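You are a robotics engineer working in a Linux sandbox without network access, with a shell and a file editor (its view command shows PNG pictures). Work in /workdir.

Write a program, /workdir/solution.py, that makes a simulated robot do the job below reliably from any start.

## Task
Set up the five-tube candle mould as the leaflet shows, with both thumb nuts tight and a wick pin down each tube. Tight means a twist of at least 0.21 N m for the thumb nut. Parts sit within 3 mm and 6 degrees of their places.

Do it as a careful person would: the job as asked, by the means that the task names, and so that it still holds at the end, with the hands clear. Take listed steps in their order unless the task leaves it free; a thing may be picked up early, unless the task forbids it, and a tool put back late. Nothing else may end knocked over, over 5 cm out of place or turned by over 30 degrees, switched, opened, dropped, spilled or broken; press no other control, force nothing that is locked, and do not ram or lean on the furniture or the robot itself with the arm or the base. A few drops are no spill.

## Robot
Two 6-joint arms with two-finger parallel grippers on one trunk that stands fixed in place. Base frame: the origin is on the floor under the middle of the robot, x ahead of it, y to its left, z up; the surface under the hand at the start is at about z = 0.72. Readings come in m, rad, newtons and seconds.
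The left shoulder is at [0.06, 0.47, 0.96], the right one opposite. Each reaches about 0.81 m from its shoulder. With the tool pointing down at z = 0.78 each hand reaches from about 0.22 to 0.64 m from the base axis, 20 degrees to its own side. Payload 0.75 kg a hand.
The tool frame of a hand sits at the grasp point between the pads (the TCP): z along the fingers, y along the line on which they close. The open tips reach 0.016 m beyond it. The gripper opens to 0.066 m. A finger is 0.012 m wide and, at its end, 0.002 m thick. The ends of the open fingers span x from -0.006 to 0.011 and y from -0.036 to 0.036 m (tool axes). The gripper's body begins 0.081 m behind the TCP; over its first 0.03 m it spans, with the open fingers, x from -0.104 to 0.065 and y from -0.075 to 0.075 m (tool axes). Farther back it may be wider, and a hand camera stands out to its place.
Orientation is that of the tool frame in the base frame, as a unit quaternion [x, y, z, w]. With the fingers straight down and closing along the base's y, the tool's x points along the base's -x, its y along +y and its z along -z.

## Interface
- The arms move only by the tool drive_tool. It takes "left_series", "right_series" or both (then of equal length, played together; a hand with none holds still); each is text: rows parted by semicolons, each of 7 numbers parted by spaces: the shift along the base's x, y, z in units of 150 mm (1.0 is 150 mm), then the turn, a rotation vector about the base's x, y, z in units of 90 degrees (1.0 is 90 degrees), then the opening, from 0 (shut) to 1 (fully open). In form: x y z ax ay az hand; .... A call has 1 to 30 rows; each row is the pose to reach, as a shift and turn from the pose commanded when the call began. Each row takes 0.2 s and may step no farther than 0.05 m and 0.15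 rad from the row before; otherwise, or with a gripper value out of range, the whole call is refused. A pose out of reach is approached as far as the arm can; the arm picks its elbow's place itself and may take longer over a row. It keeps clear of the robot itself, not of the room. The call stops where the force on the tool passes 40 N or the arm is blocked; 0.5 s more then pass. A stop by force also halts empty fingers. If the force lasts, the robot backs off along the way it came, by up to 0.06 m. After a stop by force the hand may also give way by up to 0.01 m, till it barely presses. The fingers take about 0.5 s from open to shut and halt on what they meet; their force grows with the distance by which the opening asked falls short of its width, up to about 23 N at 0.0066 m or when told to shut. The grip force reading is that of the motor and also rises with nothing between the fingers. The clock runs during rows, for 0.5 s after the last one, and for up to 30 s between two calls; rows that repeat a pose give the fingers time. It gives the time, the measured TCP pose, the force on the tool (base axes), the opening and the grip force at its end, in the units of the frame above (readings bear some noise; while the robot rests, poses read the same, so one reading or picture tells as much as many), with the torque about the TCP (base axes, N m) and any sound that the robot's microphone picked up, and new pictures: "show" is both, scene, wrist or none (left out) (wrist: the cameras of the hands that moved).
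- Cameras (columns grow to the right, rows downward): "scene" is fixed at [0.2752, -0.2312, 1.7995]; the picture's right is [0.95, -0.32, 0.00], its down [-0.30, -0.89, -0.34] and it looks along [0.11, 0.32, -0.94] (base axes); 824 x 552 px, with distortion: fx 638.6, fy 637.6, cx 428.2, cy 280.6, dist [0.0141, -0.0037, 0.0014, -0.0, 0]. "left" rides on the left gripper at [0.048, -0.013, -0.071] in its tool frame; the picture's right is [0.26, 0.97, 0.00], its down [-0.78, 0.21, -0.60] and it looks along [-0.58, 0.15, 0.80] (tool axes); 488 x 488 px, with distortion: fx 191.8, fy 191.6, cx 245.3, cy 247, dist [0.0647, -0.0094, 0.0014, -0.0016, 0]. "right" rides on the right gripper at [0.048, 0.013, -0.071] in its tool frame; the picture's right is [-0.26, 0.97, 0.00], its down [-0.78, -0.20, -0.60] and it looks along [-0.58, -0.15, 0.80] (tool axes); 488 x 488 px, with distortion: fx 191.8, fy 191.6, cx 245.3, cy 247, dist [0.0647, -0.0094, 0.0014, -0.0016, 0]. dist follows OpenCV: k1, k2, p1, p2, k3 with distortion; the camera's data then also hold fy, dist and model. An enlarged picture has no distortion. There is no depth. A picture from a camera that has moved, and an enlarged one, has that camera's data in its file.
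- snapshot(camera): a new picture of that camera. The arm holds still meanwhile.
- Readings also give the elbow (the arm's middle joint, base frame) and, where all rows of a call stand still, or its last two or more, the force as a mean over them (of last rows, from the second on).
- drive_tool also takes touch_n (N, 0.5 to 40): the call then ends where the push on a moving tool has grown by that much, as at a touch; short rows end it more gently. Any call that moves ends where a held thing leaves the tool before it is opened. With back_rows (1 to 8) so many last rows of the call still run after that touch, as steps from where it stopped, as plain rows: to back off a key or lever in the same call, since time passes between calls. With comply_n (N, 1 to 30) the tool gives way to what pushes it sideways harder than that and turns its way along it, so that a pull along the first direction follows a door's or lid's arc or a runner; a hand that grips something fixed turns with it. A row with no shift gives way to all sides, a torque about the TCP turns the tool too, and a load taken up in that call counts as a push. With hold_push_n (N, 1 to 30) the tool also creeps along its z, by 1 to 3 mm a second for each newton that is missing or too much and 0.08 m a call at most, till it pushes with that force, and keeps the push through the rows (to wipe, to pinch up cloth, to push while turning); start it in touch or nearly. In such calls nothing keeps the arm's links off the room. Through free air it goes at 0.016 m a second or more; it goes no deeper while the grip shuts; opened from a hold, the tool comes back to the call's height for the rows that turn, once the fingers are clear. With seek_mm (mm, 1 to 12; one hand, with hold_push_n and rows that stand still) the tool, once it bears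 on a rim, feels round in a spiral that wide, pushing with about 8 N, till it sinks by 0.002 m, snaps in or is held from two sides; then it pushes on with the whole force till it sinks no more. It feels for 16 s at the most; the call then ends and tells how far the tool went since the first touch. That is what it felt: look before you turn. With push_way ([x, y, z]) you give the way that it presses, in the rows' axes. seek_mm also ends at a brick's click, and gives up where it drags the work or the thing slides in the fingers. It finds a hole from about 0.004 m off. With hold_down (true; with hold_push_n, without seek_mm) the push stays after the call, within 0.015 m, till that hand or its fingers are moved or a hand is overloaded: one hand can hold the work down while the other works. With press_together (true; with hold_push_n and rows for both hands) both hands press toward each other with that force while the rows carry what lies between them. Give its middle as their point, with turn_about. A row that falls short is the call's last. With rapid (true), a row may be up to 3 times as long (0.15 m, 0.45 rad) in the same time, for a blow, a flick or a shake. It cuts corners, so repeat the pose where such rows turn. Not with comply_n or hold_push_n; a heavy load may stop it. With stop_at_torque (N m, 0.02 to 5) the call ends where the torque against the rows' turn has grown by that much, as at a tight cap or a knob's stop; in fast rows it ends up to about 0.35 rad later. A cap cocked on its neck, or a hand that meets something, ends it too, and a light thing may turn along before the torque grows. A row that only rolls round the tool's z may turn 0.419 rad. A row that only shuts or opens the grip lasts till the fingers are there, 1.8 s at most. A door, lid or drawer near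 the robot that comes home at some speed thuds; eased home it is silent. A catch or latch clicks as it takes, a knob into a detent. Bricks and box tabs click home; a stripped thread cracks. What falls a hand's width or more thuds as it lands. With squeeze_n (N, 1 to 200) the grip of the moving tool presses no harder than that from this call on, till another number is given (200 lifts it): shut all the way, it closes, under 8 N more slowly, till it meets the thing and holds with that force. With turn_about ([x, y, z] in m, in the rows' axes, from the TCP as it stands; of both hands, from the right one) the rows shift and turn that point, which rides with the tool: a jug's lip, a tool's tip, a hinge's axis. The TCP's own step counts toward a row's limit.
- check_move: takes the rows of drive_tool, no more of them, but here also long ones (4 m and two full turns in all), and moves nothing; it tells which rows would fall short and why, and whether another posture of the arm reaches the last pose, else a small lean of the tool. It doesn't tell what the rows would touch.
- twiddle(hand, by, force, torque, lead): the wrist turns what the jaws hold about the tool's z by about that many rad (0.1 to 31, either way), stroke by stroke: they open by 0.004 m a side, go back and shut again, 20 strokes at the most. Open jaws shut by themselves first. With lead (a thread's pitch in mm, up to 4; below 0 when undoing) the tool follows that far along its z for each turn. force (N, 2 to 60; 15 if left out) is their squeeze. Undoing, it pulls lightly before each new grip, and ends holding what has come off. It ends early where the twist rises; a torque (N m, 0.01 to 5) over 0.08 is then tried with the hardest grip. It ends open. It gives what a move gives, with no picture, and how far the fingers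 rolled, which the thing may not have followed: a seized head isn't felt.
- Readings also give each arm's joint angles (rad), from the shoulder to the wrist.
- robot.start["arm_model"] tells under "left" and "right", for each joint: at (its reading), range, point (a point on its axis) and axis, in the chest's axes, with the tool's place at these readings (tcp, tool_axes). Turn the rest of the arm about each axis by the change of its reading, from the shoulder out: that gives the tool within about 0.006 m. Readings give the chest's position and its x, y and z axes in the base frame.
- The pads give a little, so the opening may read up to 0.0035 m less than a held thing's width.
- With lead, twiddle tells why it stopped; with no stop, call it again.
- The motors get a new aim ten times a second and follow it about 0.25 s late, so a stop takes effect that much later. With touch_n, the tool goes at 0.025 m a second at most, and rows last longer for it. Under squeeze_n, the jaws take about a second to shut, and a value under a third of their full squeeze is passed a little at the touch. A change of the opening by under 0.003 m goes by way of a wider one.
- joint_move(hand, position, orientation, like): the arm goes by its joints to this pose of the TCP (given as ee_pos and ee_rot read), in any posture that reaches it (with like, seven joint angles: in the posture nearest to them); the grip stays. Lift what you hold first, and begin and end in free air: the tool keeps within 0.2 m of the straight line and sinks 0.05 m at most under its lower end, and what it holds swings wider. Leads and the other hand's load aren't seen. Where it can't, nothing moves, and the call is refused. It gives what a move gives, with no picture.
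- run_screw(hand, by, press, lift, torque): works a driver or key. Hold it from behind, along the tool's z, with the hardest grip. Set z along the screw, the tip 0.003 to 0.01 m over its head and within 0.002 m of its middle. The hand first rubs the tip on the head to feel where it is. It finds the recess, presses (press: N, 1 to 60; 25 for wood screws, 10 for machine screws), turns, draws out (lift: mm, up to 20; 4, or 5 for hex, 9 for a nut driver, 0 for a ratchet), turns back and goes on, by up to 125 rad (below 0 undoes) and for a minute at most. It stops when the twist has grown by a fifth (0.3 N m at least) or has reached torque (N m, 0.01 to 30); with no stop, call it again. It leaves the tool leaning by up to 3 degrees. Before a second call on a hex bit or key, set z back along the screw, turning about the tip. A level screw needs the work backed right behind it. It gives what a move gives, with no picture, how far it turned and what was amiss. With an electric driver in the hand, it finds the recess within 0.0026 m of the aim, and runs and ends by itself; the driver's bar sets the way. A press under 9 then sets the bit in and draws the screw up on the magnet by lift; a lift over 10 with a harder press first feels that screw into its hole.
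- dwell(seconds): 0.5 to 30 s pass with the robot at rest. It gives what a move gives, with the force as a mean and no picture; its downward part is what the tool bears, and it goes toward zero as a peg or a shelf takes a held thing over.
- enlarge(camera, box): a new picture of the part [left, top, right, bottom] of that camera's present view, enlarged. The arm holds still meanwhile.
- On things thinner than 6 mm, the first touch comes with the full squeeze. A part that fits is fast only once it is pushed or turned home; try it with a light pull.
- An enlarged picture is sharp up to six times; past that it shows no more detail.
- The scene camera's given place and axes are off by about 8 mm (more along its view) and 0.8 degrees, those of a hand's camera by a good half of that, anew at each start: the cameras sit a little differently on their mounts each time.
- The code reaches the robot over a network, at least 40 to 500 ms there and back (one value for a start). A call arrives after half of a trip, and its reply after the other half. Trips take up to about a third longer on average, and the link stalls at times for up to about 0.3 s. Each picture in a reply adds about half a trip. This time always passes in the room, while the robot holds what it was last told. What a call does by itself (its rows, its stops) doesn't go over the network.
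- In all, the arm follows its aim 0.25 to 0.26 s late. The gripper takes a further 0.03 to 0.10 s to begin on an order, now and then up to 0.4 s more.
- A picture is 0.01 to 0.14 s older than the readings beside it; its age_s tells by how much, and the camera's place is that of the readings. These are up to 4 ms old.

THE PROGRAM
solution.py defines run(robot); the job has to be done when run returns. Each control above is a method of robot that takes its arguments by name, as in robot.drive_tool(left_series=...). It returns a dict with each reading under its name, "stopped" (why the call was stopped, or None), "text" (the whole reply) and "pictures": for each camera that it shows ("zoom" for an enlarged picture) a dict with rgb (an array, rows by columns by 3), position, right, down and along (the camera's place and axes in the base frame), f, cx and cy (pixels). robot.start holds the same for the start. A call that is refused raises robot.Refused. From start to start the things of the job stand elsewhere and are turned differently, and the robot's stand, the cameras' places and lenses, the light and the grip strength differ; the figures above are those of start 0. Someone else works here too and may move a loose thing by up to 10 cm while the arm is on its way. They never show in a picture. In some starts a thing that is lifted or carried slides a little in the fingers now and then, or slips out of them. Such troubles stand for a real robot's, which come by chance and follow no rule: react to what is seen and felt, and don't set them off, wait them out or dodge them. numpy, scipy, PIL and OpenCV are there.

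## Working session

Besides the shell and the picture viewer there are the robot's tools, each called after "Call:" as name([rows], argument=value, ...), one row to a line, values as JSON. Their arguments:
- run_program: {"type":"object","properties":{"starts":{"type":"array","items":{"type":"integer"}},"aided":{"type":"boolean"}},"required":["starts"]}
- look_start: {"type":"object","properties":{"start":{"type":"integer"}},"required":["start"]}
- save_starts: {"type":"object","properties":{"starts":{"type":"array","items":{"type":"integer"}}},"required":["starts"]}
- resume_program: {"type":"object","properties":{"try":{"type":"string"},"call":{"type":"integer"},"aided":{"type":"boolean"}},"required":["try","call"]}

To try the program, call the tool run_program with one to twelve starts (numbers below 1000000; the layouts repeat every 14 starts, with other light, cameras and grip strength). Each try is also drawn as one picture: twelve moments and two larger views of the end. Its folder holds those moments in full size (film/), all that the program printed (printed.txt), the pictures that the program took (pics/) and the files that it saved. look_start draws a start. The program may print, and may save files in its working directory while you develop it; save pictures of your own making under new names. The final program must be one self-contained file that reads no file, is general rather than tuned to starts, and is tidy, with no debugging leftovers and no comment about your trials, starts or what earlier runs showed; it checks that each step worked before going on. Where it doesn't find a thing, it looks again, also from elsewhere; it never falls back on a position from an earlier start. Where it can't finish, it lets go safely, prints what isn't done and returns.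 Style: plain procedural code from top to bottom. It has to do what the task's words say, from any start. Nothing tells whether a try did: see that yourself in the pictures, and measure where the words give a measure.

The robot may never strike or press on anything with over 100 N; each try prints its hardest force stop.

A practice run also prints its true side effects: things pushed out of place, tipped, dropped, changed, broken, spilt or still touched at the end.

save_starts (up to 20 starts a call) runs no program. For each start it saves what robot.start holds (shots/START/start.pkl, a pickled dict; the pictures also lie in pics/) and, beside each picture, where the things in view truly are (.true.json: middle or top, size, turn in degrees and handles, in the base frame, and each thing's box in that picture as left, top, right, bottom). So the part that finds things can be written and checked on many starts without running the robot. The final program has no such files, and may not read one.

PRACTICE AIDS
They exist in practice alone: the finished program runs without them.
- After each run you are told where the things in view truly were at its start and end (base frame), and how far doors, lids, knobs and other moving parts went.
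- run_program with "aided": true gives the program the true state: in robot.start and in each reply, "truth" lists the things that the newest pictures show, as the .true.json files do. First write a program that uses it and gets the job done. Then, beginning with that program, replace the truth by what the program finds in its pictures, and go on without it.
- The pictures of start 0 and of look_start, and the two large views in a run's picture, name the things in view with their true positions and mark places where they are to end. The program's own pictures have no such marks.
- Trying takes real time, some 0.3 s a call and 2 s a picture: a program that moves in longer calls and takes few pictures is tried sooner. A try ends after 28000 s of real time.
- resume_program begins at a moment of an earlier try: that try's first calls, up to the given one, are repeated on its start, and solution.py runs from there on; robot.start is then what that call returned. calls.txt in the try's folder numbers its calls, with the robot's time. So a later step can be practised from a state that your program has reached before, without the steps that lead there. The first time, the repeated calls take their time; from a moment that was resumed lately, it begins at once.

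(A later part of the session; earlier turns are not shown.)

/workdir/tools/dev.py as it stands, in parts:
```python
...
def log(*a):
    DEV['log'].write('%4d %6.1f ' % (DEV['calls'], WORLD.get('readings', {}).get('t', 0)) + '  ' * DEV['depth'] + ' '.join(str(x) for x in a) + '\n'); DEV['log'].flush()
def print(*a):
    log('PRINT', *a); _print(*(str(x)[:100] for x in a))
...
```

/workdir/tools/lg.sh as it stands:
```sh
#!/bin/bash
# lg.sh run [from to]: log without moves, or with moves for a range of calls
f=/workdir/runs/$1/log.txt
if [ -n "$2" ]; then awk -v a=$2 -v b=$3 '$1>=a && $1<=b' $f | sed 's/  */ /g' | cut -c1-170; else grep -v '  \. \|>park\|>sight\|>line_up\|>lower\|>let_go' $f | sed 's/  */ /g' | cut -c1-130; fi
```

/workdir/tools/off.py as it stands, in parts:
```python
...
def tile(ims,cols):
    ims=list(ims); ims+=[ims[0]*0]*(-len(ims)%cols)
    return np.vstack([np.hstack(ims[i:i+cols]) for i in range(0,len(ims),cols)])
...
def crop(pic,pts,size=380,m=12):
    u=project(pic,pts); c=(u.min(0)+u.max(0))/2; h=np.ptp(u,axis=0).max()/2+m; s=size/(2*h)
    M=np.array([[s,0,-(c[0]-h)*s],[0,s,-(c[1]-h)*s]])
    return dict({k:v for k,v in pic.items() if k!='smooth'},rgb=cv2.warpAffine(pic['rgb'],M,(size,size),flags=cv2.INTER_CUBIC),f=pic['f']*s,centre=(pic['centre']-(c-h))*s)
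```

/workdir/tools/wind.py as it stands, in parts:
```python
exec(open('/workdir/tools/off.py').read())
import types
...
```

```bash
cd /workdir; tools/lg.sh 026_start77 | awk '$1>=285 && $1<=340' | cut -c1-150; ls runs/026_start77 | grep '^o03'
```

```text
 288 630.1 fit f180 score 0.70 n 107 d [-0.5 -0.1 1. -0.1 0.7 0. ]
 288 630.1 fit f181 score 0.60 n 107 d [ 0.9 0.1 0.2 -0. -0.4 0. ]
 288 630.1 fit f182 score 0.58 n 116 d [ 2.4 0.1 -0.6 0. -1.3 -0. ]
 288 630.1 fit f183 score 0.67 n 111 d [-1.2 -0.1 -1. 0. 0.3 -0. ]
 291 635.1 DROP pin@[ 540. -306. 782.] 12
 291 635.1 >survey
 302 642.2 >find_mould {}
 302 642.2 STOCK gone new missing ['pin']
 302 642.2 SET ba0.66/526
 302 642.2 >look_closer [ 572.34 -312.44 785.42] 106.00
 304 664.3 fit f184 score 0.78 n 107 d [-1.7 -0.5 -0.5 -0. 0. -0.1]
 304 664.3 fit f185 score 0.73 n 83 d [-3.3 1.2 -0.2 1.2 1.4 -0. ]
 304 664.3 fit f186 score 0.75 n 92 d [-3.2 1.2 -0.3 1.1 1.2 -0. ]
 304 664.3 fit f187 score 0.76 n 66 d [-3. 1. -0. 0.9 1.3 0.1]
 304 664.3 fit f188 score 0.79 n 107 d [-1.8 -0.5 -0.5 -0. 0. 1.1]
 304 664.3 fit f189 score 0.03 n 89 d [-0.1 -0.1 -0.2 -0. 0. -0. ]
 304 664.3 fit f190 score 0.22 n 98 d [ 0.6 -1.3 -0.6 -0.4 -0.2 -0. ]
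 304 664.3 fit f191 score 0.57 n 44 d [ 0.8 -0.8 -1.7 -0.4 0.3 0. ]
 304 664.3 fit f192 score 0.58 n 44 d [ 4.7 0.2 -0.9 -0.5 0.6 0. ]
 304 664.3 fit f193 score 0.26 n 14 d [ 0.6 -2.6 0.8 0.1 0.5 -0. ]
 304 664.3 fit f194 score 0.05 n 35 d [ 0. -0.2 0. 0.1 0. -0. ]
 304 664.3 fit f195 score 0.11 n 49 d [-10.7 3.7 15.1 -0.1 0.4 0. ]
 304 664.3 fit f196 score 0.15 n 89 d [-0.1 0.3 -0.7 0.1 0. -0. ]
 304 664.3 fit f197 score 0.16 n 87 d [-3.5 -0.9 -1.7 0.6 0. -0. ]
 304 664.3 STOCK gone new pin@[ 532. -252. 720.]/87 missing []
 304 664.3 >stand_up pin@[ 532. -252. 720.]
 304 664.3 >locate pin@[ 532. -252. 720.]
 306 669.5 fit f198 score 0.46 n 47 d [-20.4 5.6 3.8 1.4 13.1 -0.1]
 308 672.6 fit f199 score 0.17 n 48 d [-2.3 -1.4 -1.2 0.1 -0. -0. ]
 308 672.6 PRINT Setback the pin is not where it was
 308 672.6 >survey
 318 678.8 >find_mould {}
 318 678.8 STOCK gone new missing ['pin']
 318 678.8 SET ba0.65/526
 318 678.8 >look_closer [ 572.3 -312.4 785.4] 106.00
 320 700.6 fit f200 score 0.79 n 107 d [-1.8 -0.4 -0.5 -0. 0. -0.1]
 320 700.6 fit f201 score 0.73 n 83 d [-2. 0.3 -0. 0.6 0.6 -0. ]
 320 700.6 fit f202 score 0.75 n 92 d [-2.2 0.1 -0.3 0.4 0.6 0. ]
 320 700.6 fit f203 score 0.76 n 67 d [-1.9 -0.1 -0. 0.3 0.6 -0. ]
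 320 700.6 fit f204 score 0.79 n 107 d [-1.9 -0.3 -0.4 -0. -0. 0.6]
 320 700.6 fit f205 score 0.03 n 105 d [-0.3 -0.4 -0.2 0. 0. -0. ]
 320 700.6 fit f206 score 0.23 n 97 d [ 1.3 0.3 -0.9 0.6 -0.7 0. ]
 320 700.6 fit f207 score 0.57 n 47 d [ 0.4 -0.9 -0.4 -0.4 0.1 0. ]
 320 700.6 fit f208 score 0.61 n 48 d [ 4. 0.1 0.9 -0.3 -0. 0. ]
 320 700.6 fit f209 score 0.04 n 40 d [-0. 0.9 0. -0.2 -0. 0. ]
 320 700.6 fit f210 score 0.04 n 45 d [-1.9 3.4 0.1 0.4 0.3 -0. ]
 320 700.6 fit f211 score 0.17 n 90 d [ 0.1 0.7 -1.3 0.5 -0.4 -0. ]
 320 700.6 fit f212 score 0.16 n 95 d [ -2.7 3.9 -1.9 -1. -14.4 0.1]
 320 700.6 STOCK gone new pin@[ 531. -252. 720.]/87 missing []
 320 700.6 >stand_up pin@[ 531. -252. 720.]
 320 700.6 >locate pin@[ 531. -252. 720.]
 322 705.8 fit f213 score 0.39 n 42 d [-19.5 5.6 4. 1.6 12.4 -0.1]
 324 708.9 fit f214 score 0.18 n 55 d [-2.5 -1.6 -1.6 0.2 -0.4 -0. ]
 324 708.9 PRINT Setback the pin is not where it was
 324 708.9 >survey
 334 715.2 >find_mould {}
 334 715.2 STOCK gone new missing ['pin']
 334 715.2 SET ba0.65/526
 334 715.2 >look_closer [ 572.35 -312.41 785.41] 106.00
 336 738.2 fit f215 score 0.78 n 108 d [-1.8 -0.2 -0.5 -0. 0. -0.4]
 336 738.2 fit f216 score 0.72 n 83 d [-2. 0.3 -0. 0.6 0.6 -0. ]
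 336 738.2 fit f217 score 0.74 n 92 d [-2.5 0.1 -0.4 0.3 0.7 0. ]
 336 738.2 fit f218 score 0.75 n 67 d [-2.1 0. -0.2 0.3 0.6 -0. ]
 336 738.2 fit f219 score 0.78 n 107 d [-2. -0.1 -0.4 -0. 0. 0.7]
 336 738.2 fit f220 score 0.15 n 63 d [ 0.9 -0.6 0. -0. -0. -0. ]
 336 738.2 fit f221 score 0.22 n 100 d [-0.1 0.7 -0.9 0.5 -0.2 0. ]
 336 738.2 fit f222 score 0.56 n 48 d [ 0.6 -1.1 -0.3 -0.5 -0.1 0. ]
 336 738.2 fit f223 score 0.61 n 45 d [ 5.5 -0. 0.5 -0.5 -0.5 0. ]
 336 738.2 fit f224 score 0.03 n 18 d [-0. -0. -0.3 -0.1 -0.2 0. ]
 336 738.2 fit f225 score 0.20 n 12 d [ 2.5 -6.2 2.7 0.3 -0.2 -0. ]
 336 738.2 fit f226 score 0.03 n 45 d [-0. 1. 0. 0.2 0. -0. ]
 336 738.2 fit f227 score 0.04 n 46 d [-2.1 2.9 0.1 0.3 0.2 -0. ]
 336 738.2 fit f228 score 0.15 n 91 d [-0.2 1.1 -1.2 1.2 0.3 -0.1]
 336 738.2 fit f229 score 0.16 n 88 d [-1.5 1.3 -1. 0.4 3.4 -0. ]
 336 738.2 STOCK gone new pin@[ 531. -252. 720.]/87 missing []
 336 738.2 >stand_up pin@[ 531. -252. 720.]
 336 738.2 >locate pin@[ 531. -252. 720.]
 338 744.0 fit f230 score 0.33 n 43 d [-13.3 4.4 1.5 1.4 8. -0.1]
 340 747.0 fit f231 score 0.18 n 54 d [-1.3 -1.1 -0.9 0.1 -0.6 -0. ]
 340 747.0 PRINT Setback the pin is not where it was
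 340 747.0 RESULT pin False 2 49
 340 747.0 >take right trough@[536. -27. 719.] [534.7 -30.3 742.2]/36
o0302.jpg
o0302.pkl
o0318.jpg
o0318.pkl
o0334.jpg
o0334.pkl
o0369.jpg
o0369.pkl
o0399.jpg
o0399.pkl
```

```bash
cd /workdir; cat tools/off.py; cat tools/dev.py; python3 -c "
from PIL import Image
print(Image.open('runs/026_start77/o0302.jpg').size)"
```

```text
import os
os.environ['OMP_NUM_THREADS']=os.environ['OPENBLAS_NUM_THREADS']='1'
import glob,pickle,time,sys,json
exec(compile(''.join(open(f).read() for f in sorted(glob.glob('/workdir/src/*.py'))),'solution.py','exec'))
np.set_printoptions(precision=2,suppress=True,linewidth=200)
def tile(ims,cols):
    ims=list(ims); ims+=[ims[0]*0]*(-len(ims)%cols)
    return np.vstack([np.hstack(ims[i:i+cols]) for i in range(0,len(ims),cols)])
def draw(pic,items,others=(),z=1,col=(0,255,255),im=None):
    if im is None: im=cv2.resize(pic['rgb'][...,::-1],None,fx=z,fy=z,interpolation=cv2.INTER_CUBIC)
    for sh,T in items:
        e=visible_edges(pic,sh,T,others)
        for u in project(pic,apply(T,e[:,:3])): cv2.circle(im,tuple(np.round(((u+.5)*z-.5)*16).astype(int)),12,col,-1,cv2.LINE_AA,4)
    return im
def records(r):
    f=open('/workdir/runs/'+r+'/fits.pkl','rb'); i=0
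    while 1:
        try: d=pickle.load(f)
        except Exception: break
        i+=1; d['id']=i; yield d
def load_fit(r,n):
    for d in records(r):
        if d['id']==n: return d
def crop(pic,pts,size=380,m=12):
    u=project(pic,pts); c=(u.min(0)+u.max(0))/2; h=np.ptp(u,axis=0).max()/2+m; s=size/(2*h)
    M=np.array([[s,0,-(c[0]-h)*s],[0,s,-(c[1]-h)*s]])
    return dict({k:v for k,v in pic.items() if k!='smooth'},rgb=cv2.warpAffine(pic['rgb'],M,(size,size),flags=cv2.INTER_CUBIC),f=pic['f']*s,centre=(pic['centre']-(c-h))*s)


# ================================================================ DEV ONLY
import time, pickle, traceback, os
np.set_printoptions(precision=2, suppress=True, linewidth=220)
cv2.setNumThreads(1)
DEV = dict(n=0, calls=0, log=None, last=None, depth=0)
_print = print
def log(*a):
    DEV['log'].write('%4d %6.1f ' % (DEV['calls'], WORLD.get('readings', {}).get('t', 0)) + '  ' * DEV['depth'] + ' '.join(str(x) for x in a) + '\n'); DEV['log'].flush()
def print(*a):
    log('PRINT', *a); _print(*(str(x)[:100] for x in a))
def v6(T): return to_vector(T) * [1, 1, 1, 57.3, 57.3, 57.3]
def brief(x):
    if isinstance(x, dict) and 'kind' in x: return '%s@%s' % (x['kind'], x['pose'][:3, 3].round(0))
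    if isinstance(x, np.ndarray) and x.shape == (4, 4): return '%s/%.0f' % (x[:3, 3].round(1), min(lean_of(x), np.pi - lean_of(x)) / DEG)
    if isinstance(x, dict): return '{%s}' % ' '.join('%s=%s' % (k, brief(v)) for k, v in x.items() if k in ('cost', 'hand', 'spot', 'score'))
    if isinstance(x, float): return '%.2f' % x
    if isinstance(x, (list, tuple, np.ndarray)) and len(x) > 6: return '[%d]' % len(x)
    if isinstance(x, (list, tuple)): return '(%s)' % ' '.join(map(brief, x))
    return str(x)
def traced(name):
    f = globals().get(name)
    if f is None: return
    def g(*a, **k):
        log('>' + name, *map(brief, a)); DEV['depth'] += 1
        try: r = f(*a, **k)
        finally: DEV['depth'] -= 1
        if r is not None: log('<' + name, brief(r))
        return r
    globals()[name] = g
_call = call
def call(control, **k):
    r = _call(control, **k); DEV['calls'] += 1
    if control == 'snapshot' and r.get('truth'): DEV['truth'] = r['truth']
    if control in ('drive_tool', 'twiddle', 'dwell'):
        h = k.get('hand') or ('left' if 'left_series' in k else 'right' if 'right_series' in k else DEV.get('h', 'left')); DEV['h'] = h
        A, T = aimed_pose(h), tool_pose(h)
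        snd = [l for l in r['text'].replace('. ', '\n').split('\n') if any(w in l.lower() for w in ('sound', 'click', 'thud', 'crack', 'heard'))]
        log('  .', control[:2], h[0], T[:3, 3].round(1), 'e', (T - A)[:3, 3].round(1), v6(T @ inv(A))[3:].round(1), 'F', np.array(r[h + '_contact_force']).round(0), 'Mz', r[h + '_moment'][2], 'g %.1f' % finger_gap(h), 'f %.0f' % r[h + '_finger_force'], r['stopped'] or '', *snd)
    return r
_fit = fit
def fit(pics, form, prior, cov, others=(), draws=24):
    r = _fit(pics, form, prior, cov, others, draws); pic = pics[0]
    if pic['rgb'].shape[1] < 900 and r['count'] > 11:
        DEV['n'] += 1; z = 1.5
        im = cv2.resize(pic['rgb'][..., ::-1], None, fx=z, fy=z, interpolation=cv2.INTER_CUBIC)
        for u in project(pic, apply(r['pose'], visible_edges(pic, form, r['pose'], others)[:, :3])):
            cv2.circle(im, tuple(int(v) for v in np.round(((u + .5) * z - .5) * 16)), 12, (0, 255, 255), -1, cv2.LINE_AA, 4)
        cv2.putText(im, '%d %.2f' % (DEV['n'], r['score']), (4, 26), 0, .9, (255, 0, 255), 2)
        cv2.imwrite('f%03d.jpg' % DEV['n'], im, [1, 85])
        pickle.dump(dict(pic={k: v for k, v in pic.items() if k != 'smooth'}, form=form, prior=prior, cov=cov, others=list(others), draws=draws, result=r), DEV['fits'])
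        log('  fit f%03d score %.2f n %d d' % (DEV['n'], r['score'], r['count']), v6(inv(prior) @ r['pose']).round(1))
    return r
for _n in 'calibrate survey take set_in set_down sight_seat line_up lower let_go sight_held sight_mould plan_halt screw_down lay_ready park check_seat push_home plan_strokes put_down look_closer drag_out make_room in_the_way find_mould stand_up plan_pass locate take_over pass_over lower_deep straighten'.split(): traced(_n)
_fit_one = fit_one
def fit_one(*a):
    pickle.dump(dict(ARM=ARM, THINGS=THINGS, WORLD={k: v for k, v in WORLD.items() if k not in ('robot', 'readings', 'overview')}), open('state%04d.pkl' % DEV['calls'], 'wb'))
    log('STEP', *a)
    return _fit_one(*a)
_take_stock = take_stock
def take_stock(pic, *a):
    before = {id(t) for t in THINGS}; keep = list(THINGS); _take_stock(pic, *a)
    log('STOCK gone', *[brief(t) for t in keep if id(t) not in map(id, THINGS)], 'new', *[brief(t) + '/%.0f' % (lean_of(t['pose']) / DEG) for t in THINGS if id(t) not in before and len(before) > 1], 'missing', missing())
    if pic['rgb'].shape[1] > 900:
        cv2.imwrite('o%04d.jpg' % DEV['calls'], pic['rgb'][..., ::-1], [1, 92])
        pickle.dump(({k: v for k, v in pic.items() if k != 'smooth'}, keep, WORLD['table']), open('o%04d.pkl' % DEV['calls'], 'wb'))
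        log('SET', *['%s%.2f/%d' % (t['kind'][:2], f['score'], f['count']) for t in THINGS if t['slot'] is not None for f in [_fit([pic], SHAPES[t['kind']], t['pose'], spread(1, 1, .5, .3, .3, 8 if t['kind'] == 'nut' else .3), besides(t), 6)]])
_run = run
def run(robot):
    DEV.update(log=open('log.txt', 'w'), fits=open('fits.pkl', 'wb'), n=0, calls=0, depth=0); t0 = time.time()
    try: globals().get('main', _run)(robot)
    except Exception: log(traceback.format_exc()); _print(traceback.format_exc()[-400:])
    for h in HANDS: log('CAL', h, ARM[h]['offset'] / DEG, v6(ARM[h]['remount']))
    for t in THINGS: log('THING', t['kind'], t['slot'], v6(t['pose']).round(1), v6(t['seat']).round(1) if t['slot'] is not None else '')
    call('snapshot', camera='scene')
    for u in DEV.get('truth', ()): log('TRUE', u['name'], u.get('centre'), u.get('yaw'), u.get('tilt'))
    _print('real %.0f cpu %.0f sim %.0f' % (time.time() - t0, time.process_time(), WORLD['readings']['t'])); DEV['fits'].close()
def restore(robot, run, n):
    st = pickle.load(open('/workdir/runs/%s/state%04d.pkl' % (run, n), 'rb'))
    ARM.update(st['ARM']); THINGS[:] = st['THINGS']; WORLD.update(st['WORLD']); WORLD.update(robot=robot, readings=dict(robot.start))
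    if 'lenses' not in st: st['lenses'] = {c: robot.snapshot(camera=c)['pictures'][c] for c in ('scene', 'left', 'right')}; DEV['calls'] += 3
    robot.start['pictures'] = st['lenses']
    for h in HANDS: take_bearings(h)
def load_fit(run, n):
    f = open('/workdir/runs/%s/fits.pkl' % run, 'rb')
    for i in range(n): d = pickle.load(f)
    return d
(2225, 1494)
```

```bash
cd /workdir; cat > tools/t_f26.py <<'E'
exec(open('/workdir/tools/off.py').read())
cases=[(77,302,(560,-300,740)),(79,427,(330,-350,730)),(79,493,(640,-390,730)),(80,202,(750,260,730)),(80,324,(520,-130,740)),(81,100,(300,-20,730)),(81,505,(565,-160,730)),(82,107,(646,79,730)),(82,237,(440,-270,730)),(84,97,(710,380,730)),(84,276,(665,103,730)),(86,223,(540,-115,760))]
ims=[]
for s,c,p in cases:
    fs=sorted(glob.glob('runs/026_start%d/o*.pkl'%s)); f=[x for x in fs if int(x[-8:-4])>c-1][0]
    pic,things,tb=pickle.load(open(f,'rb'))
    p=np.array(p,float); q=crop(pic,np.array([p+d for d in ([140,140,0],[-140,-140,0],[140,-140,0],[-140,140,0])]),480,0)
    im=q['rgb'][...,::-1].copy(); cv2.putText(im,'%d %s'%(s,f[-8:-4]),(4,24),0,.8,(255,0,255),2); ims.append(im)
cv2.imwrite('v/f26.jpg',tile(ims,4))
E
python3 tools/t_f26.py
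```

```text
(no output)
```

View /workdir/v/f26.jpg

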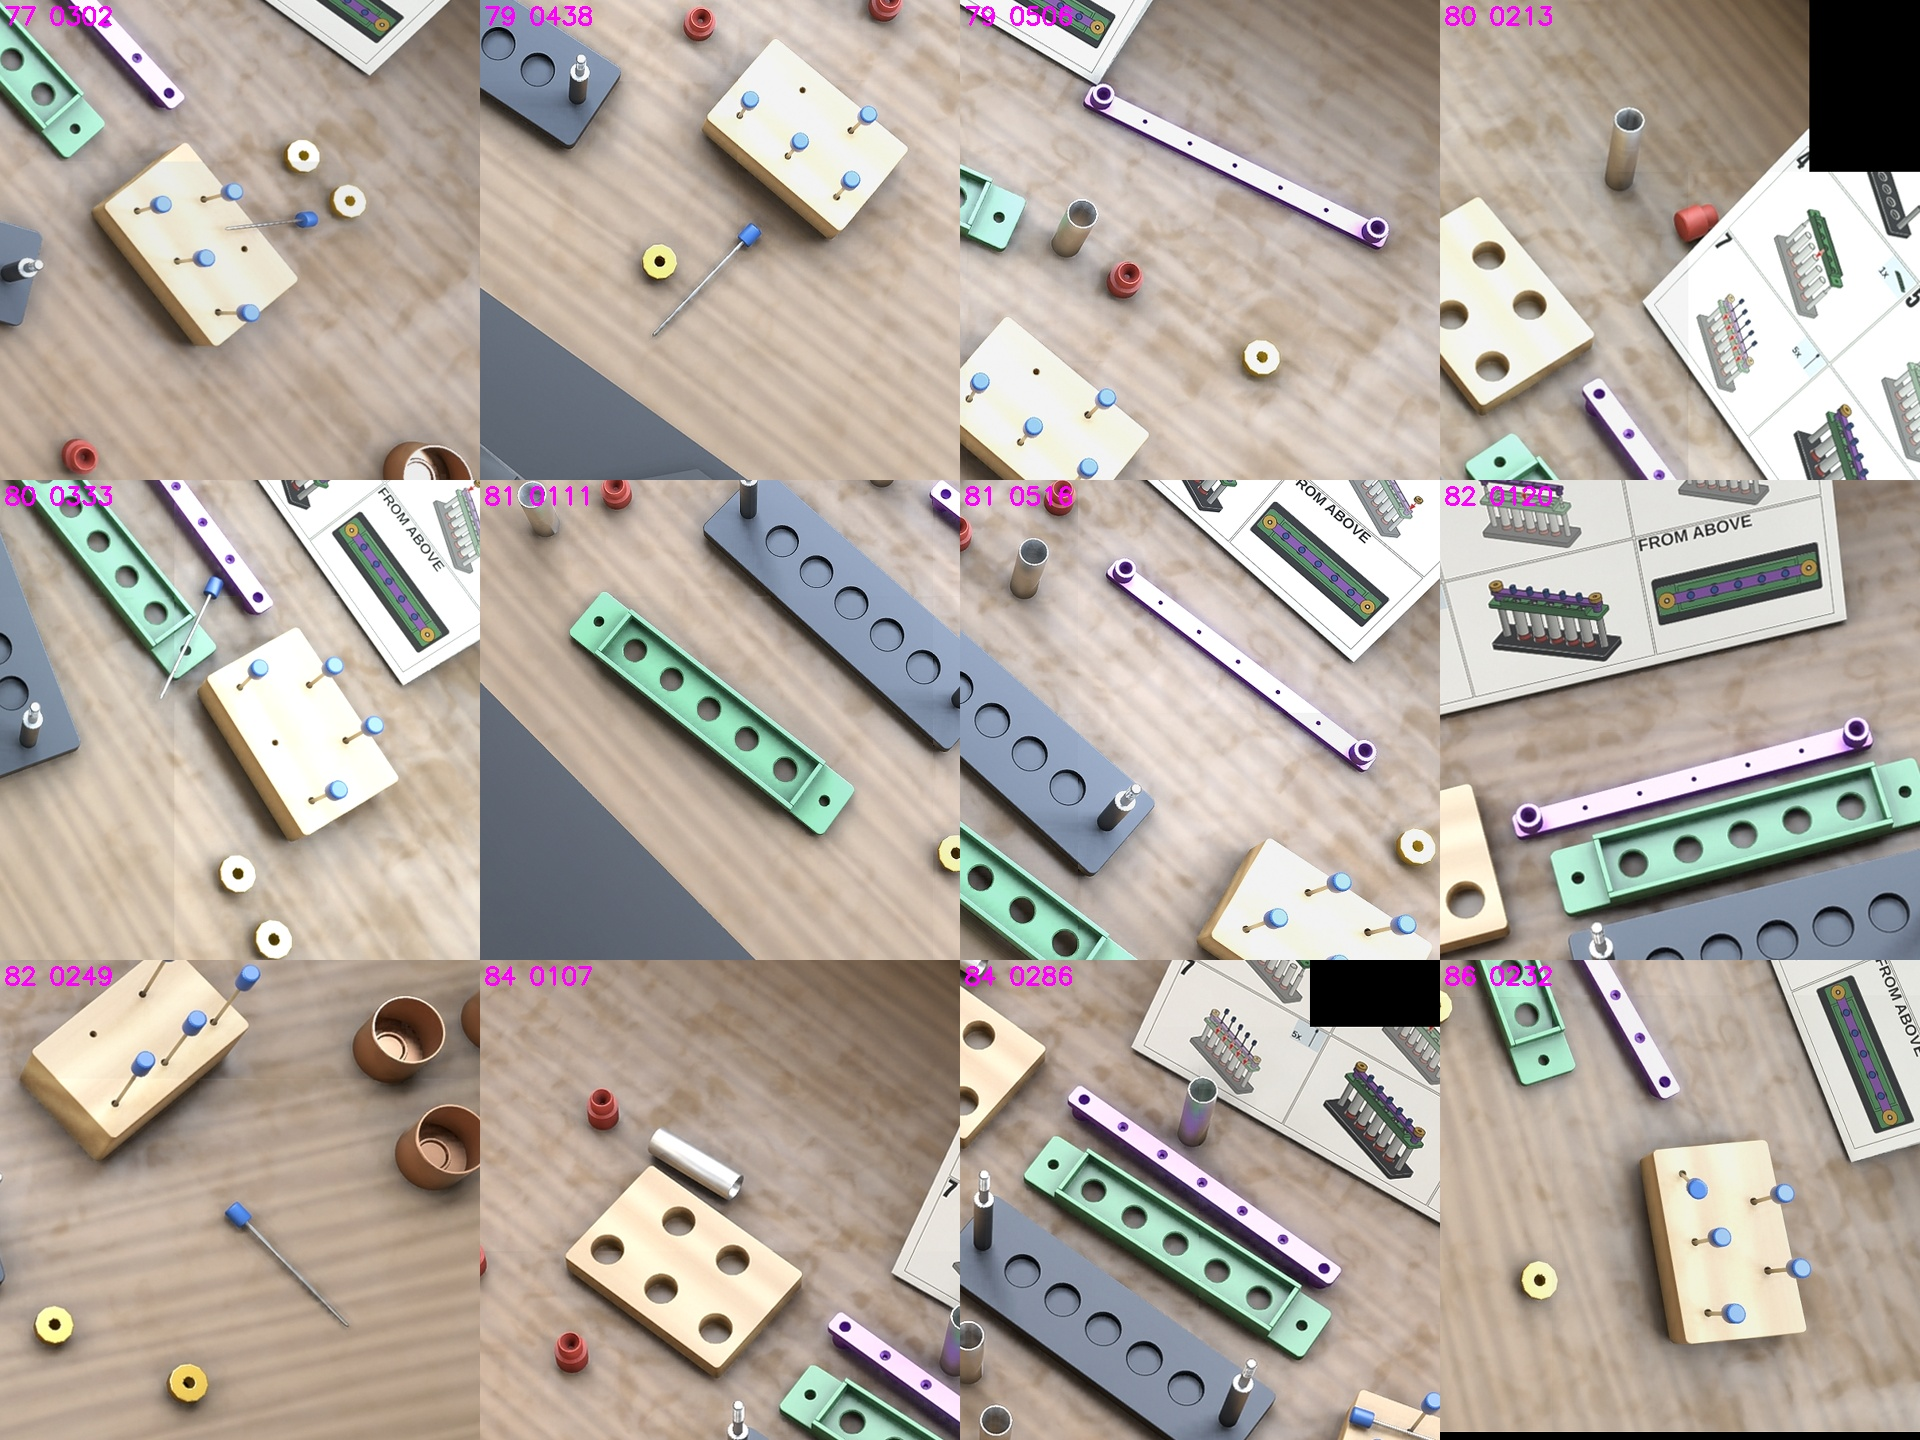

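```bash
cd /workdir; python3 - <<'E'
import re,glob
for kind in 'bar trough pin tube nut seal'.split():
  print('==',kind)
  for f in sorted(glob.glob('runs/026_*/log.txt')):
    L=open(f).read().split('\n'); cur=None
    for l in L:
        if ' DROP ' in l: cur=[l]
        elif cur is not None:
            cur.append(l)
            if 'RESULT' in l:
                if 'RESULT '+kind in l:
                    new=[re.sub(r'\s+',' ',m) for x in cur for m in re.findall(kind+r'@\[[^\]]*\]/\d+',x) if 'STOCK' in x]
                    if kind in('bar','trough') or any(int(n.split('/')[1])>8 for n in new) or 'False' in l:
                      print(f[14:16],re.sub(r'\s+',' ',cur[0].split('DROP')[1]).replace(kind,'').replace('.',''),'->',' '.join(new[:2]).replace(kind,'').replace('.',''),l.split(kind)[1])
                cur=None
E
```

```text
== bar
76  @[637 74 738] 1 -> @[636 74 721]/0  True 0 15
77  @[611 -66 735] 47 -> @[611 -67 719]/0  True 0 14
78  @[618 -26 737] 79 -> @[618 -27 719]/0  True 0 15
79  @[ 642 -388 740] 91 -> @[ 706 -382 740]/179 @[ 706 -382 740]/179  False 2 53
80  @[599 49 741] 91 -> @[595 49 721]/0  True 0 12
81  @[ 565 -162 740] 40 -> @[ 616 -160 742]/179 @[708 -23 733]/179  False 2 48
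82  @[646 79 737] 67 -> @[595 79 743]/179 @[595 80 742]/179  False 2 53
83  @[609 84 741] 73 -> @[608 85 721]/0  True 0 15
84  @[665 103 740] 102 -> @[666 105 721]/0  False 1 108
85  @[613 101 741] 20 -> @[617 101 721]/0  True 0 14
86  @[558 82 742] 35 -> @[556 82 720]/0  True 0 12
87  @[611 -28 738] 37 -> @[611 -28 718]/0  True 0 14
== trough
76  @[534 69 738] 74 -> @[535 68 721]/0  True 0 15
77  @[533 -29 741] 65 -> @[533 -28 719]/0  True 0 14
78  trouble  the  has left the fingers -> @[540 -41 719]/0  True 0 16
79  @[ 532 -135 742] 21 -> @[ 539 -131 719]/0  True 0 15
80  @[513 51 742] 61 -> @[519 53 720]/0  True 0 12
81  @[290 -15 741] 63 -> @[289 16 736]/176  False 2 143
82  @[543 60 738] 11 -> @[541 62 719]/0  True 0 15
83  @[543 121 742] 81 -> @[538 125 720]/0  True 0 15
84  @[607 93 738] 47 -> @[614 93 720]/0  True 0 13
85  @[539 117 743] 2 -> @[539 118 721]/0  True 0 14
86  @[496 142 743] 26 -> @[494 65 720]/0  True 0 12
87  @[544 -35 737] 78 -> @[544 -19 740]/178 @[551 -48 739]/179  False 2 104
== pin
77  @[ 540 -306 782] 12 -> @[ 532 -252 720]/87 @[ 531 -252 720]/87  False 2 49
79  @[ 459 -343 779] 1 -> @[ 228 -350 721]/87 @[ 228 -351 721]/87  False 2 49
80  @[ 515 -170 784] 14 -> @[472 -90 723]/92 @[ 478 -107 715]/84  False 2 43
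82  @[ 579 -193 780] 9 -> @[ 323 -319 716]/86 @[ 321 -317 721]/87  False 2 55
86  @[ 550 -112 781] 6 -> @[699 -22 723]/87 @[699 -21 723]/86  False 2 86
== tube
76  @[459 390 744] 103 -> @[439 498 720]/0 @[490 377 734]/90  True 1 82
77  @[430 106 744] 55 -> @[ 396 -101 733]/90  True 0 59
78  @[447 206 742] 76 -> @[319 284 732]/89  True 0 61
78  @[503 198 741] 23 -> @[392 226 732]/90  True 0 60
79  @[461 78 740] 51 -> @[411 111 733]/89  True 0 58
80  @[333 351 735] 60 -> @[317 336 733]/89  True 0 56
80  @[605 482 744] 21 -> @[591 492 734]/90  True 1 102
81  @[311 205 744] 71 -> @[310 204 720]/0  False 2 62
81  @[312 203 745] 51 -> @[ 381 -181 733]/90 @[ 380 -178 733]/90  False 2 43
82  @[359 374 743] 110 -> @[588 -8 732]/91 @[278 421 732]/89  True 1 78
83  @[267 358 745] 19 -> @[272 360 732]/89  True 0 66
84  @[722 337 741] 108 -> @[ 468 -612 733]/90  False 2 85
85  @[469 71 746] 38 -> @[461 61 732]/91  True 0 66
86  @[412 307 747] 45 -> @[477 375 734]/91  True 0 63
87  @[448 209 744] 81 -> @[390 147 733]/90 @[502 198 720]/0  True 0 73
== nut
79  trouble  the  is not where it was -> @[ 257 -510 719]/14  True 0 35
83  @[295 127 748] 6 -> @[298 124 720]/16 @[295 126 721]/0  True 1 32
== seal
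76  @[291 191 745] 4 -> @[282 200 734]/90  True 0 63
77  @[313 250 744] 8 -> @[312 262 732]/90  True 0 65
77  @[273 331 743] 78 -> @[263 338 733]/90  True 0 61
78  @[318 240 744] 49 -> @[308 245 732]/90  True 0 69
79  @[336 143 744] 54 -> @[337 152 733]/90  True 0 59
79  @[469 161 745] 11 -> @[477 168 733]/90  True 0 62
80  @[744 263 748] 97 ->   False 1 105
80  @[252 238 745] 98 -> @[241 241 733]/90  True 0 69
84  @[530 501 743] 102 -> @[520 494 733]/90  True 0 56
85  @[458 196 745] 93 -> @[454 201 733]/90  True 0 67
86  @[488 523 745] 18 -> @[476 517 733]/90  True 0 56
86  @[294 445 744] 69 -> @[282 442 732]/90  True 0 65
87  @[258 117 743] 24 -> @[262 120 732]/90  True 0 58
87  @[237 31 743] 90 -> @[230 38 732]/90 @[231 37 732]/90  True 1 123
```

```bash
cd /workdir; sed -n 60,140p src/20_shapes.py; cat src/30_fit.py
```

```text
        [ring(x, 17.05, 14.38, 40) for x in SOCKETS] + [ring(x, 102.65, 7.42, 20) for x in POSTS]
        + [ring(x, 148, 3.0, 16) for x in POSTS]
        + [rectangle(139.44, 39.44, 17.15, 7, 50, 14), rectangle(140, 40, 2.3, 7, 24, 8)],
        [(x, 19, 101, 7.35, 14) for x in POSTS] + [(x, 105, 146, 3.8, 14) for x in POSTS],
        [slab(-139.4, 139.4, -39.4, 39.4, 0, 17, 4)] + [cone(x, 5, 102.6, 7.3, 7.3) for x in POSTS]
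        + [cone(x, 50, 147, 3.75, 3.75) for x in POSTS]),
    "seal": shape(
        [ring(0, 30, 7.96, 24), ring(0, 30, 8.6, 24), ring(0, 17.95, 13, 48), ring(0, 0.95, 13, 48)],
        [(0, 2, 17, 13, 8), (0, 20, 25, 9.8, 4)],
        [cone(0, 0, 17.9, 13, 13), cone(0, 5, 25, 9.8, 9.8), cone(0, 25, 30, 9.8, 8.6)]),
    "tube": shape(
        [ring(0, 80, 10.68, 40), ring(0, 80, 11.63, 40), ring(0, 0.4, 12, 40)],
        [(0, 2, 78, 11.95, 24)],
        [cone(0, 0, 79.8, 11.9, 11.9)],
        bore=(ring(0, 0.2, 10.55, 40), 80, 10.2)),
    "trough": shape(
        [ring(x, 10, 10.68, 32) for x in SOCKETS] + [ring(x, 10, 4.2, 24) for x in POSTS]
        + [rectangle(134.8, 24, 0.7, 6, 30, 8), rectangle(101.7, 23.75, 21.8, 4, 30, 8), rectangle(99, 20.25, 21.9, 1, 30, 8)]
        + [segment((s * 134.6, -18, 10), (s * 134.6, 18, 10), 10) for s in (1, -1)]
        + [segment((s * 106, t * 23.65, 10), (s * 129, t * 23.65, 10), 6) for s in (1, -1) for t in (1, -1)],
        [],
        [slab(-134.6, 134.6, -23.6, 23.6, 0, 10, 3), slab(-101.7, 101.7, 20.3, 23.7, 1, 21.8),
         slab(-101.7, 101.7, -23.7, -20.3, 1, 21.8), slab(99, 101.7, -22, 22, 1, 21.8), slab(-101.7, -99, -22, 22, 1, 21.8)]),
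    "bar": shape(
        [ring(x, 22, 4.42, 24) for x in SOCKETS] + [ring(x, 22, 4.2, 24) for x in POSTS]
        + [ring(x, 0.3, 8.95, 20) for x in POSTS] + [ring(x, 0, 4.2, 16) for x in POSTS]
        + [ring(x, 14, 2.2, 12) for x in SOCKETS] + [rectangle(131.6, 8.76, 22, 4, 50, 5), rectangle(132, 9, 14.9, 4, 24, 2)],
        [(x, 1, 13, 8.95, 4) for x in POSTS],
        [slab(-131.7, 131.7, -8.7, 8.7, 14, 22, 2)] + [cone(x, 0, 15, 8.9, 8.9) for x in POSTS]),
    "nut": shape(
        [ring(0, 14, 4.4, 24), dodecagon(14, 13.6), dodecagon(4.3, 14), ring(0, 0, 4.4, 16), ring(0, 0, 7, 24)],
        [(0, 5, 13, 13.8, 4)],
        [cone(0, 4, 14, 13.4, 13.4), cone(0, 0, 5, 7, 7)]),
    "pin": shape(
        [ring(0, 123, 5.2, 16), ring(0, 121.8, 6.4, 24), ring(0, 107.3, 6.3, 24), ring(0, 1, 1.35, 40)],
        [(0, 108, 121, 6.4, 8), (0, 24, 106, 1.4, 20), (0, 2, 24, 1.4, 14)],
        [cone(0, 106.8, 121.8, 6.25, 6.25), cone(0, 1, 108, 1.45, 1.45)]),
    "rack": shape(
        [ring(28 * i, 20, 13.4, 32, 28 * (-1) ** (i + 1)) for i in range(-2, 3)]
        + [rectangle(79.7, 54.7, 20, 4, 30, 20), rectangle(80, 55, 0.4, 4, 16, 10)],
        [],
        [slab(-79.7, 79.7, -54.7, 54.7, 0, 20, 2)]),
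    "block": shape(
        [ring(25 * i, 46, 2.6, 6, 25 * (-1) ** (i + 1)) for i in range(-2, 3)]
        + [rectangle(70, 45, 46, 4, 30, 20), rectangle(70, 45, 0.4, 4, 16, 10)],
        [],
        [slab(-70, 70, -45, 45, 0, 46, 2)]),
    "cup": shape(
        [ring(0, 35, 27.7, 48), ring(0, 35, 26.2, 48), ring(0, 0.5, 27.7, 48)],
        [(0, 2, 33, 27.7, 12)],
        [cone(0, 0, 35, 27.7, 27.7)]),
}


def box_corners(x0, x1, y, z0, z1):
    return [(x, s * y, z) for x in (x0, x1) for s in (1, -1) for z in (z0, z1)]


def hand_pieces(gap):
    """Corners of the convex pieces of a hand in its tool frame: four of the fingers, then the body."""
    pieces = []
    for s in (1, -1):
        tip = [(x, s * (gap / 2 + y), 16) for x in (-4, 9) for y in (0, 2.5)]
        waist = [(x, s * (gap / 2 + y), -32) for x in (-22, 20) for y in (2, 25)]
        root = [(x, s * (gap / 2 + y), z) for x in (-28, 28) for y in (3, 27) for z in (-45, -62)]
        pieces += [tip + waist, waist + root]
    return pieces + [box_corners(-23, 23, 75, -100, -70), box_corners(-36, 36, 75, -106, -96),
                     box_corners(44, 66, 26, -112, -70), box_corners(-104, -55, 23, -130, -81),
                     box_corners(-55, 44, 32, -200, -100)]


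def fingertips(gap):
    """The outline of the fingertips as their own camera sees it."""
    edges = []
    for s in (1, -1):
        outer, back, corner, heel, inner = ((x, s * (gap / 2 + y), z) for x, y, z in (
            (8.25, 1.75, 16), (13.4, 13.3, -10), (8.25, -0.1, 16), (-1.65, -0.1, 16), (-10.8, 2.45, -10)))
        edges += [segment(outer, back, 20), segment(corner, heel, 10), segment(heel, inner, 20)]
    return shape(edges, [], [])


# ---------------------------------------------------------------- fitting shapes to pictures
# A picture is a dict with rgb, f, centre, pose (of the camera) and screens (what of the robot is in view).

def project(pic, points):
    Q = apply(inv(pic["pose"]), points)
    return Q[..., :2] / np.maximum(Q[..., 2:], 1.0) * pic["f"] + pic["centre"]


def onto_plane(pic, pixels, z):
    pixels = np.asarray(pixels, float)
    rays = np.concatenate([(pixels - pic["centre"]) / pic["f"], np.ones_like(pixels[..., :1])], -1) @ pic["pose"][:3, :3].T
    eye = pic["pose"][:3, 3]
    return eye + rays * (z - eye[2]) / np.minimum(rays[..., 2:], -1e-3)


def in_frame(pic, pixels, margin=3):
    return ((pixels > margin) & (pixels < np.array(pic["rgb"].shape[1::-1]) - 1 - margin)).all(-1)


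def outline(form, eye):
    edges = [form["edges"]]
    for x, y, z0, z1, r, n in form["walls"]:
        d = eye[:2] - [x, y]
        for a in np.arctan2(d[1], d[0]) + np.array([1, -1]) * np.arccos(min(1, r / norm(d))):
            u, v = x + r * np.cos(a), y + r * np.sin(a)
            edges.append(segment((u, v, z0), (u, v, z1), n))
    return np.vstack(edges)


def hidden(points, eye, solids, margin):
    """Which points have a solid, grown by margin, between them and the eye."""
    out = np.zeros(len(points), bool)
    for planes in solids:
        a = points @ planes[:, :3].T + planes[:, 3] - margin
        b = planes[:, :3] @ eye + planes[:, 3] - margin
        t = a / np.where(a == b, 1e-9, a - b)
        out |= np.where(a > b, t, 0).max(1, initial=0) < np.where(a < b, t, 1).min(1, initial=1)
    return out


def through_bore(form, eye):
    """What the eye sees of the far end of a hollow shape."""
    edges, top, radius = form.get("bore", (np.zeros((0, 6)), 1, 0))
    return edges[norm(edges[:, :2] + (eye[:2] - edges[:, :2]) * top / max(eye[2], 1), axis=1) < radius]


def visible_edges(pic, form, T, others=()):
    eye = pic["pose"][:3, 3]
    local_eye = apply(inv(T), eye)
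    edges = outline(form, local_eye)
    edges = np.vstack([edges[~hidden(edges[:, :3], local_eye, form["solids"], -0.15)], through_bore(form, local_eye)])
    edges = edges[in_frame(pic, project(pic, apply(T, edges[:, :3])))]
    for pose, solids, margin in pic["screens"] + [(t["pose"], SHAPES[t["kind"]]["solids"], 0.6) for t in others]:
        edges = edges[~hidden(apply(inv(pose) @ T, edges[:, :3]), apply(inv(pose), eye), solids, margin)]
    if lean_of(T) > 1 and form["solids"]:  # seen edge-on, a ring's many points would outvote the rest
        cell = 2.5 * pic["f"] / norm(local_eye)
        edges = edges[np.unique(project(pic, apply(T, edges[:, :3])) // cell, axis=0, return_index=True)[1]]
    return edges


def edge_pixels(pic, edges, T):
    """Where the edge points fall in the picture, and the edges' normals there."""
    at = project(pic, apply(T, edges[:, :3]))
    along = project(pic, apply(T, edges[:, :3] + 0.01 * edges[:, 3:])) - at
    along /= norm(along, axis=1, keepdims=True) + 1e-12
    return at, np.c_[along[:, 1], -along[:, 0]]


def edge_jacobian(pic, edges, T, normals):
    """Motion of the edge points along the given picture directions for a change of the pose."""
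    M = inv(pic["pose"]) @ T
    Q = apply(M, edges[:, :3])
    normals = np.broadcast_to(normals, (len(Q), 2))
    g = (np.c_[normals, -(normals * Q[:, :2]).sum(1) / Q[:, 2]] * pic["f"] / Q[:, 2:]) @ M[:3, :3]
    return np.c_[g, np.cross(edges[:, :3], g)]


def edge_candidates(pic, at, normals, reach):
    """Offsets and strengths (0 to 1) of the colour steps along each normal."""
    if "smooth" not in pic:
        pic["smooth"] = cv2.GaussianBlur(pic["rgb"].astype("f4"), (0, 0), 0.6)
    s = np.arange(-reach - 1, reach + 1.01, 0.5)
    line = at[:, None] + s[None, :, None] * normals[:, None]
    aside = np.c_[-normals[:, 1], normals[:, 0]][:, None]
    colour = sum(cv2.remap(pic["smooth"], (line + k * aside).astype("f4"), None, cv2.INTER_LINEAR,
                           borderMode=cv2.BORDER_REPLICATE) for k in (-1.5, 0, 1.5)) / 3
    slope = norm(colour[:, 2:] - colour[:, :-2], axis=2)
    before, here, after = slope[:, :-2], slope[:, 1:-1], slope[:, 2:]
    peak = (here > before) & (here >= after) & (here > 4)
    offset = s[2:-2] + np.where(peak, 0.25 * (before - after) / np.minimum(before - 2 * here + after, -1e-6), 0)
    return offset, np.where(peak, here / (here + 12), 0)


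def refine(pics, form, T, prior, cov, others=(), widths=(3, 2, 1.3, 0.9)):
    """Pull a pose onto the nearest edges. Gives the pose, its score (0 to 1) and what the pictures tell of it."""
    seen = [(pic, visible_edges(pic, form, T, others)) for pic in pics]
    seen = [(pic, edges) for pic, edges in seen if len(edges)]
    count = sum(len(edges) for _, edges in seen)
    if count < 12:
        return {"pose": T, "score": 0.0, "count": count, "info": np.zeros((6, 6))}
    stiffness = inv(cov)
    pic, edges = seen[0]
    shape_doubt = 0.13 * pic["f"] / np.median(norm(apply(inv(pic["pose"]) @ T, edges[:, :3]), axis=1))
    for width in np.hypot(widths, shape_doubt):
        rows = []
        for pic, edges in seen:
            at, normals = edge_pixels(pic, edges, T)
            rows.append(edge_candidates(pic, at, normals, np.ceil(2.5 * width)) + (edge_jacobian(pic, edges, T, normals),))
        offset, strength, J = (np.vstack(column) for column in zip(*rows))
        x, away = np.zeros(6), to_vector(inv(prior) @ T)
        for _ in range(5):
            match = strength * np.exp(-0.5 * ((offset - (J @ x)[:, None]) / width) ** 2)
            best = (np.arange(count), match.argmax(1))
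            weighted = J.T * match[best] / (2 * width) ** 2
            x = np.linalg.solve(weighted @ J + stiffness, weighted @ offset[best] - stiffness @ away)
        T = T @ to_pose(x)
    return {"pose": T, "score": match[best].mean(), "count": count, "info": weighted @ J}


def edge_directions(rgb, blur):
    """For each pixel the doubled angle of its edge as a vector, short where the edge is faint."""
    smooth = cv2.GaussianBlur(rgb.astype("f4"), (0, 0), 0.8)
    gx, gy = cv2.Sobel(smooth, -1, 1, 0) / 8, cv2.Sobel(smooth, -1, 0, 1) / 8
    field = np.dstack([(gx * gx - gy * gy).sum(2), 2 * (gx * gy).sum(2)])
    return cv2.GaussianBlur(field / (norm(field, axis=2, keepdims=True) + 50), (0, 0), blur)


def fit(pics, form, prior, cov, others=(), draws=24):
    """Search the poses that cov allows about the prior in the first picture, and refine the best in all."""
    pic = pics[0]
    edges = visible_edges(pic, form, prior, others)
    expected = len(edges)
    if expected < 12:
        return refine(pics, form, prior, prior, cov, others)
    edges = edges[::1 + expected // 200]
    slide = np.array([edge_jacobian(pic, edges, prior, axis).mean(0) for axis in np.eye(2)])
    slide_cov = slide @ cov @ slide.T
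    gain = cov @ slide.T @ inv(slide_cov)
    reach = np.clip(3.5 * np.sqrt(np.diag(slide_cov)) // 3, 1, 30)
    grid = 3 * np.stack(np.meshgrid(*(np.arange(-r, r + 1) for r in reach)), -1).reshape(-1, 2)
    grid = grid[((grid @ inv(slide_cov + np.eye(2))) * grid).sum(1) < 14]
    at = edge_pixels(pic, edges, prior)[0]
    low = np.maximum(at.min(0) - 3 * reach - 30, 0).astype(int)
    high = (at.max(0) + 3 * reach + 30).astype(int)
    field = edge_directions(pic["rgb"][low[1]:high[1], low[0]:high[0]], 1.8)
    random, root, guesses = np.random.default_rng(0), np.linalg.cholesky(cov), []
    for i in range(draws):
        x = root @ random.normal(size=6) * min(i / 6, 1.2)
        T = prior @ to_pose(x - gain @ slide @ x)
        at, n = edge_pixels(pic, edges, T)
        found = cv2.remap(field, (grid[:, None] + at - low).astype("f4"), None, cv2.INTER_NEAREST)
        votes = found[..., 0] @ (n[:, 0] ** 2 - n[:, 1] ** 2) + found[..., 1] @ (2 * n[:, 0] * n[:, 1])
        guesses.append((votes.max(), T, at + grid[votes.argmax()]))
    starts = [prior]
    for _, T, target in sorted(guesses, key=lambda g: -g[0])[:max(2, draws // 4)]:
        for _ in range(3):
            J = np.vstack([edge_jacobian(pic, edges, T, axis) for axis in np.eye(2)]) / 8
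            miss = (target - project(pic, apply(T, edges[:, :3]))).T.ravel() / 8
            T = T @ to_pose(np.linalg.solve(J.T @ J + inv(cov), J.T @ miss - inv(cov) @ to_vector(inv(prior) @ T)))
        starts.append(T)
    results = [refine([pic], form, T, prior, cov, others, (4, 2.5, 1.5, 1.1)) for T in starts]
    for r in results:
        away = to_vector(inv(prior) @ r["pose"])
        r["merit"] = r["score"] * min(1, r["count"] / expected + 0.1) - 0.002 * away @ inv(cov) @ away
    return refine(pics, form, max(results, key=lambda r: r["merit"])["pose"], prior, cov, others)
```

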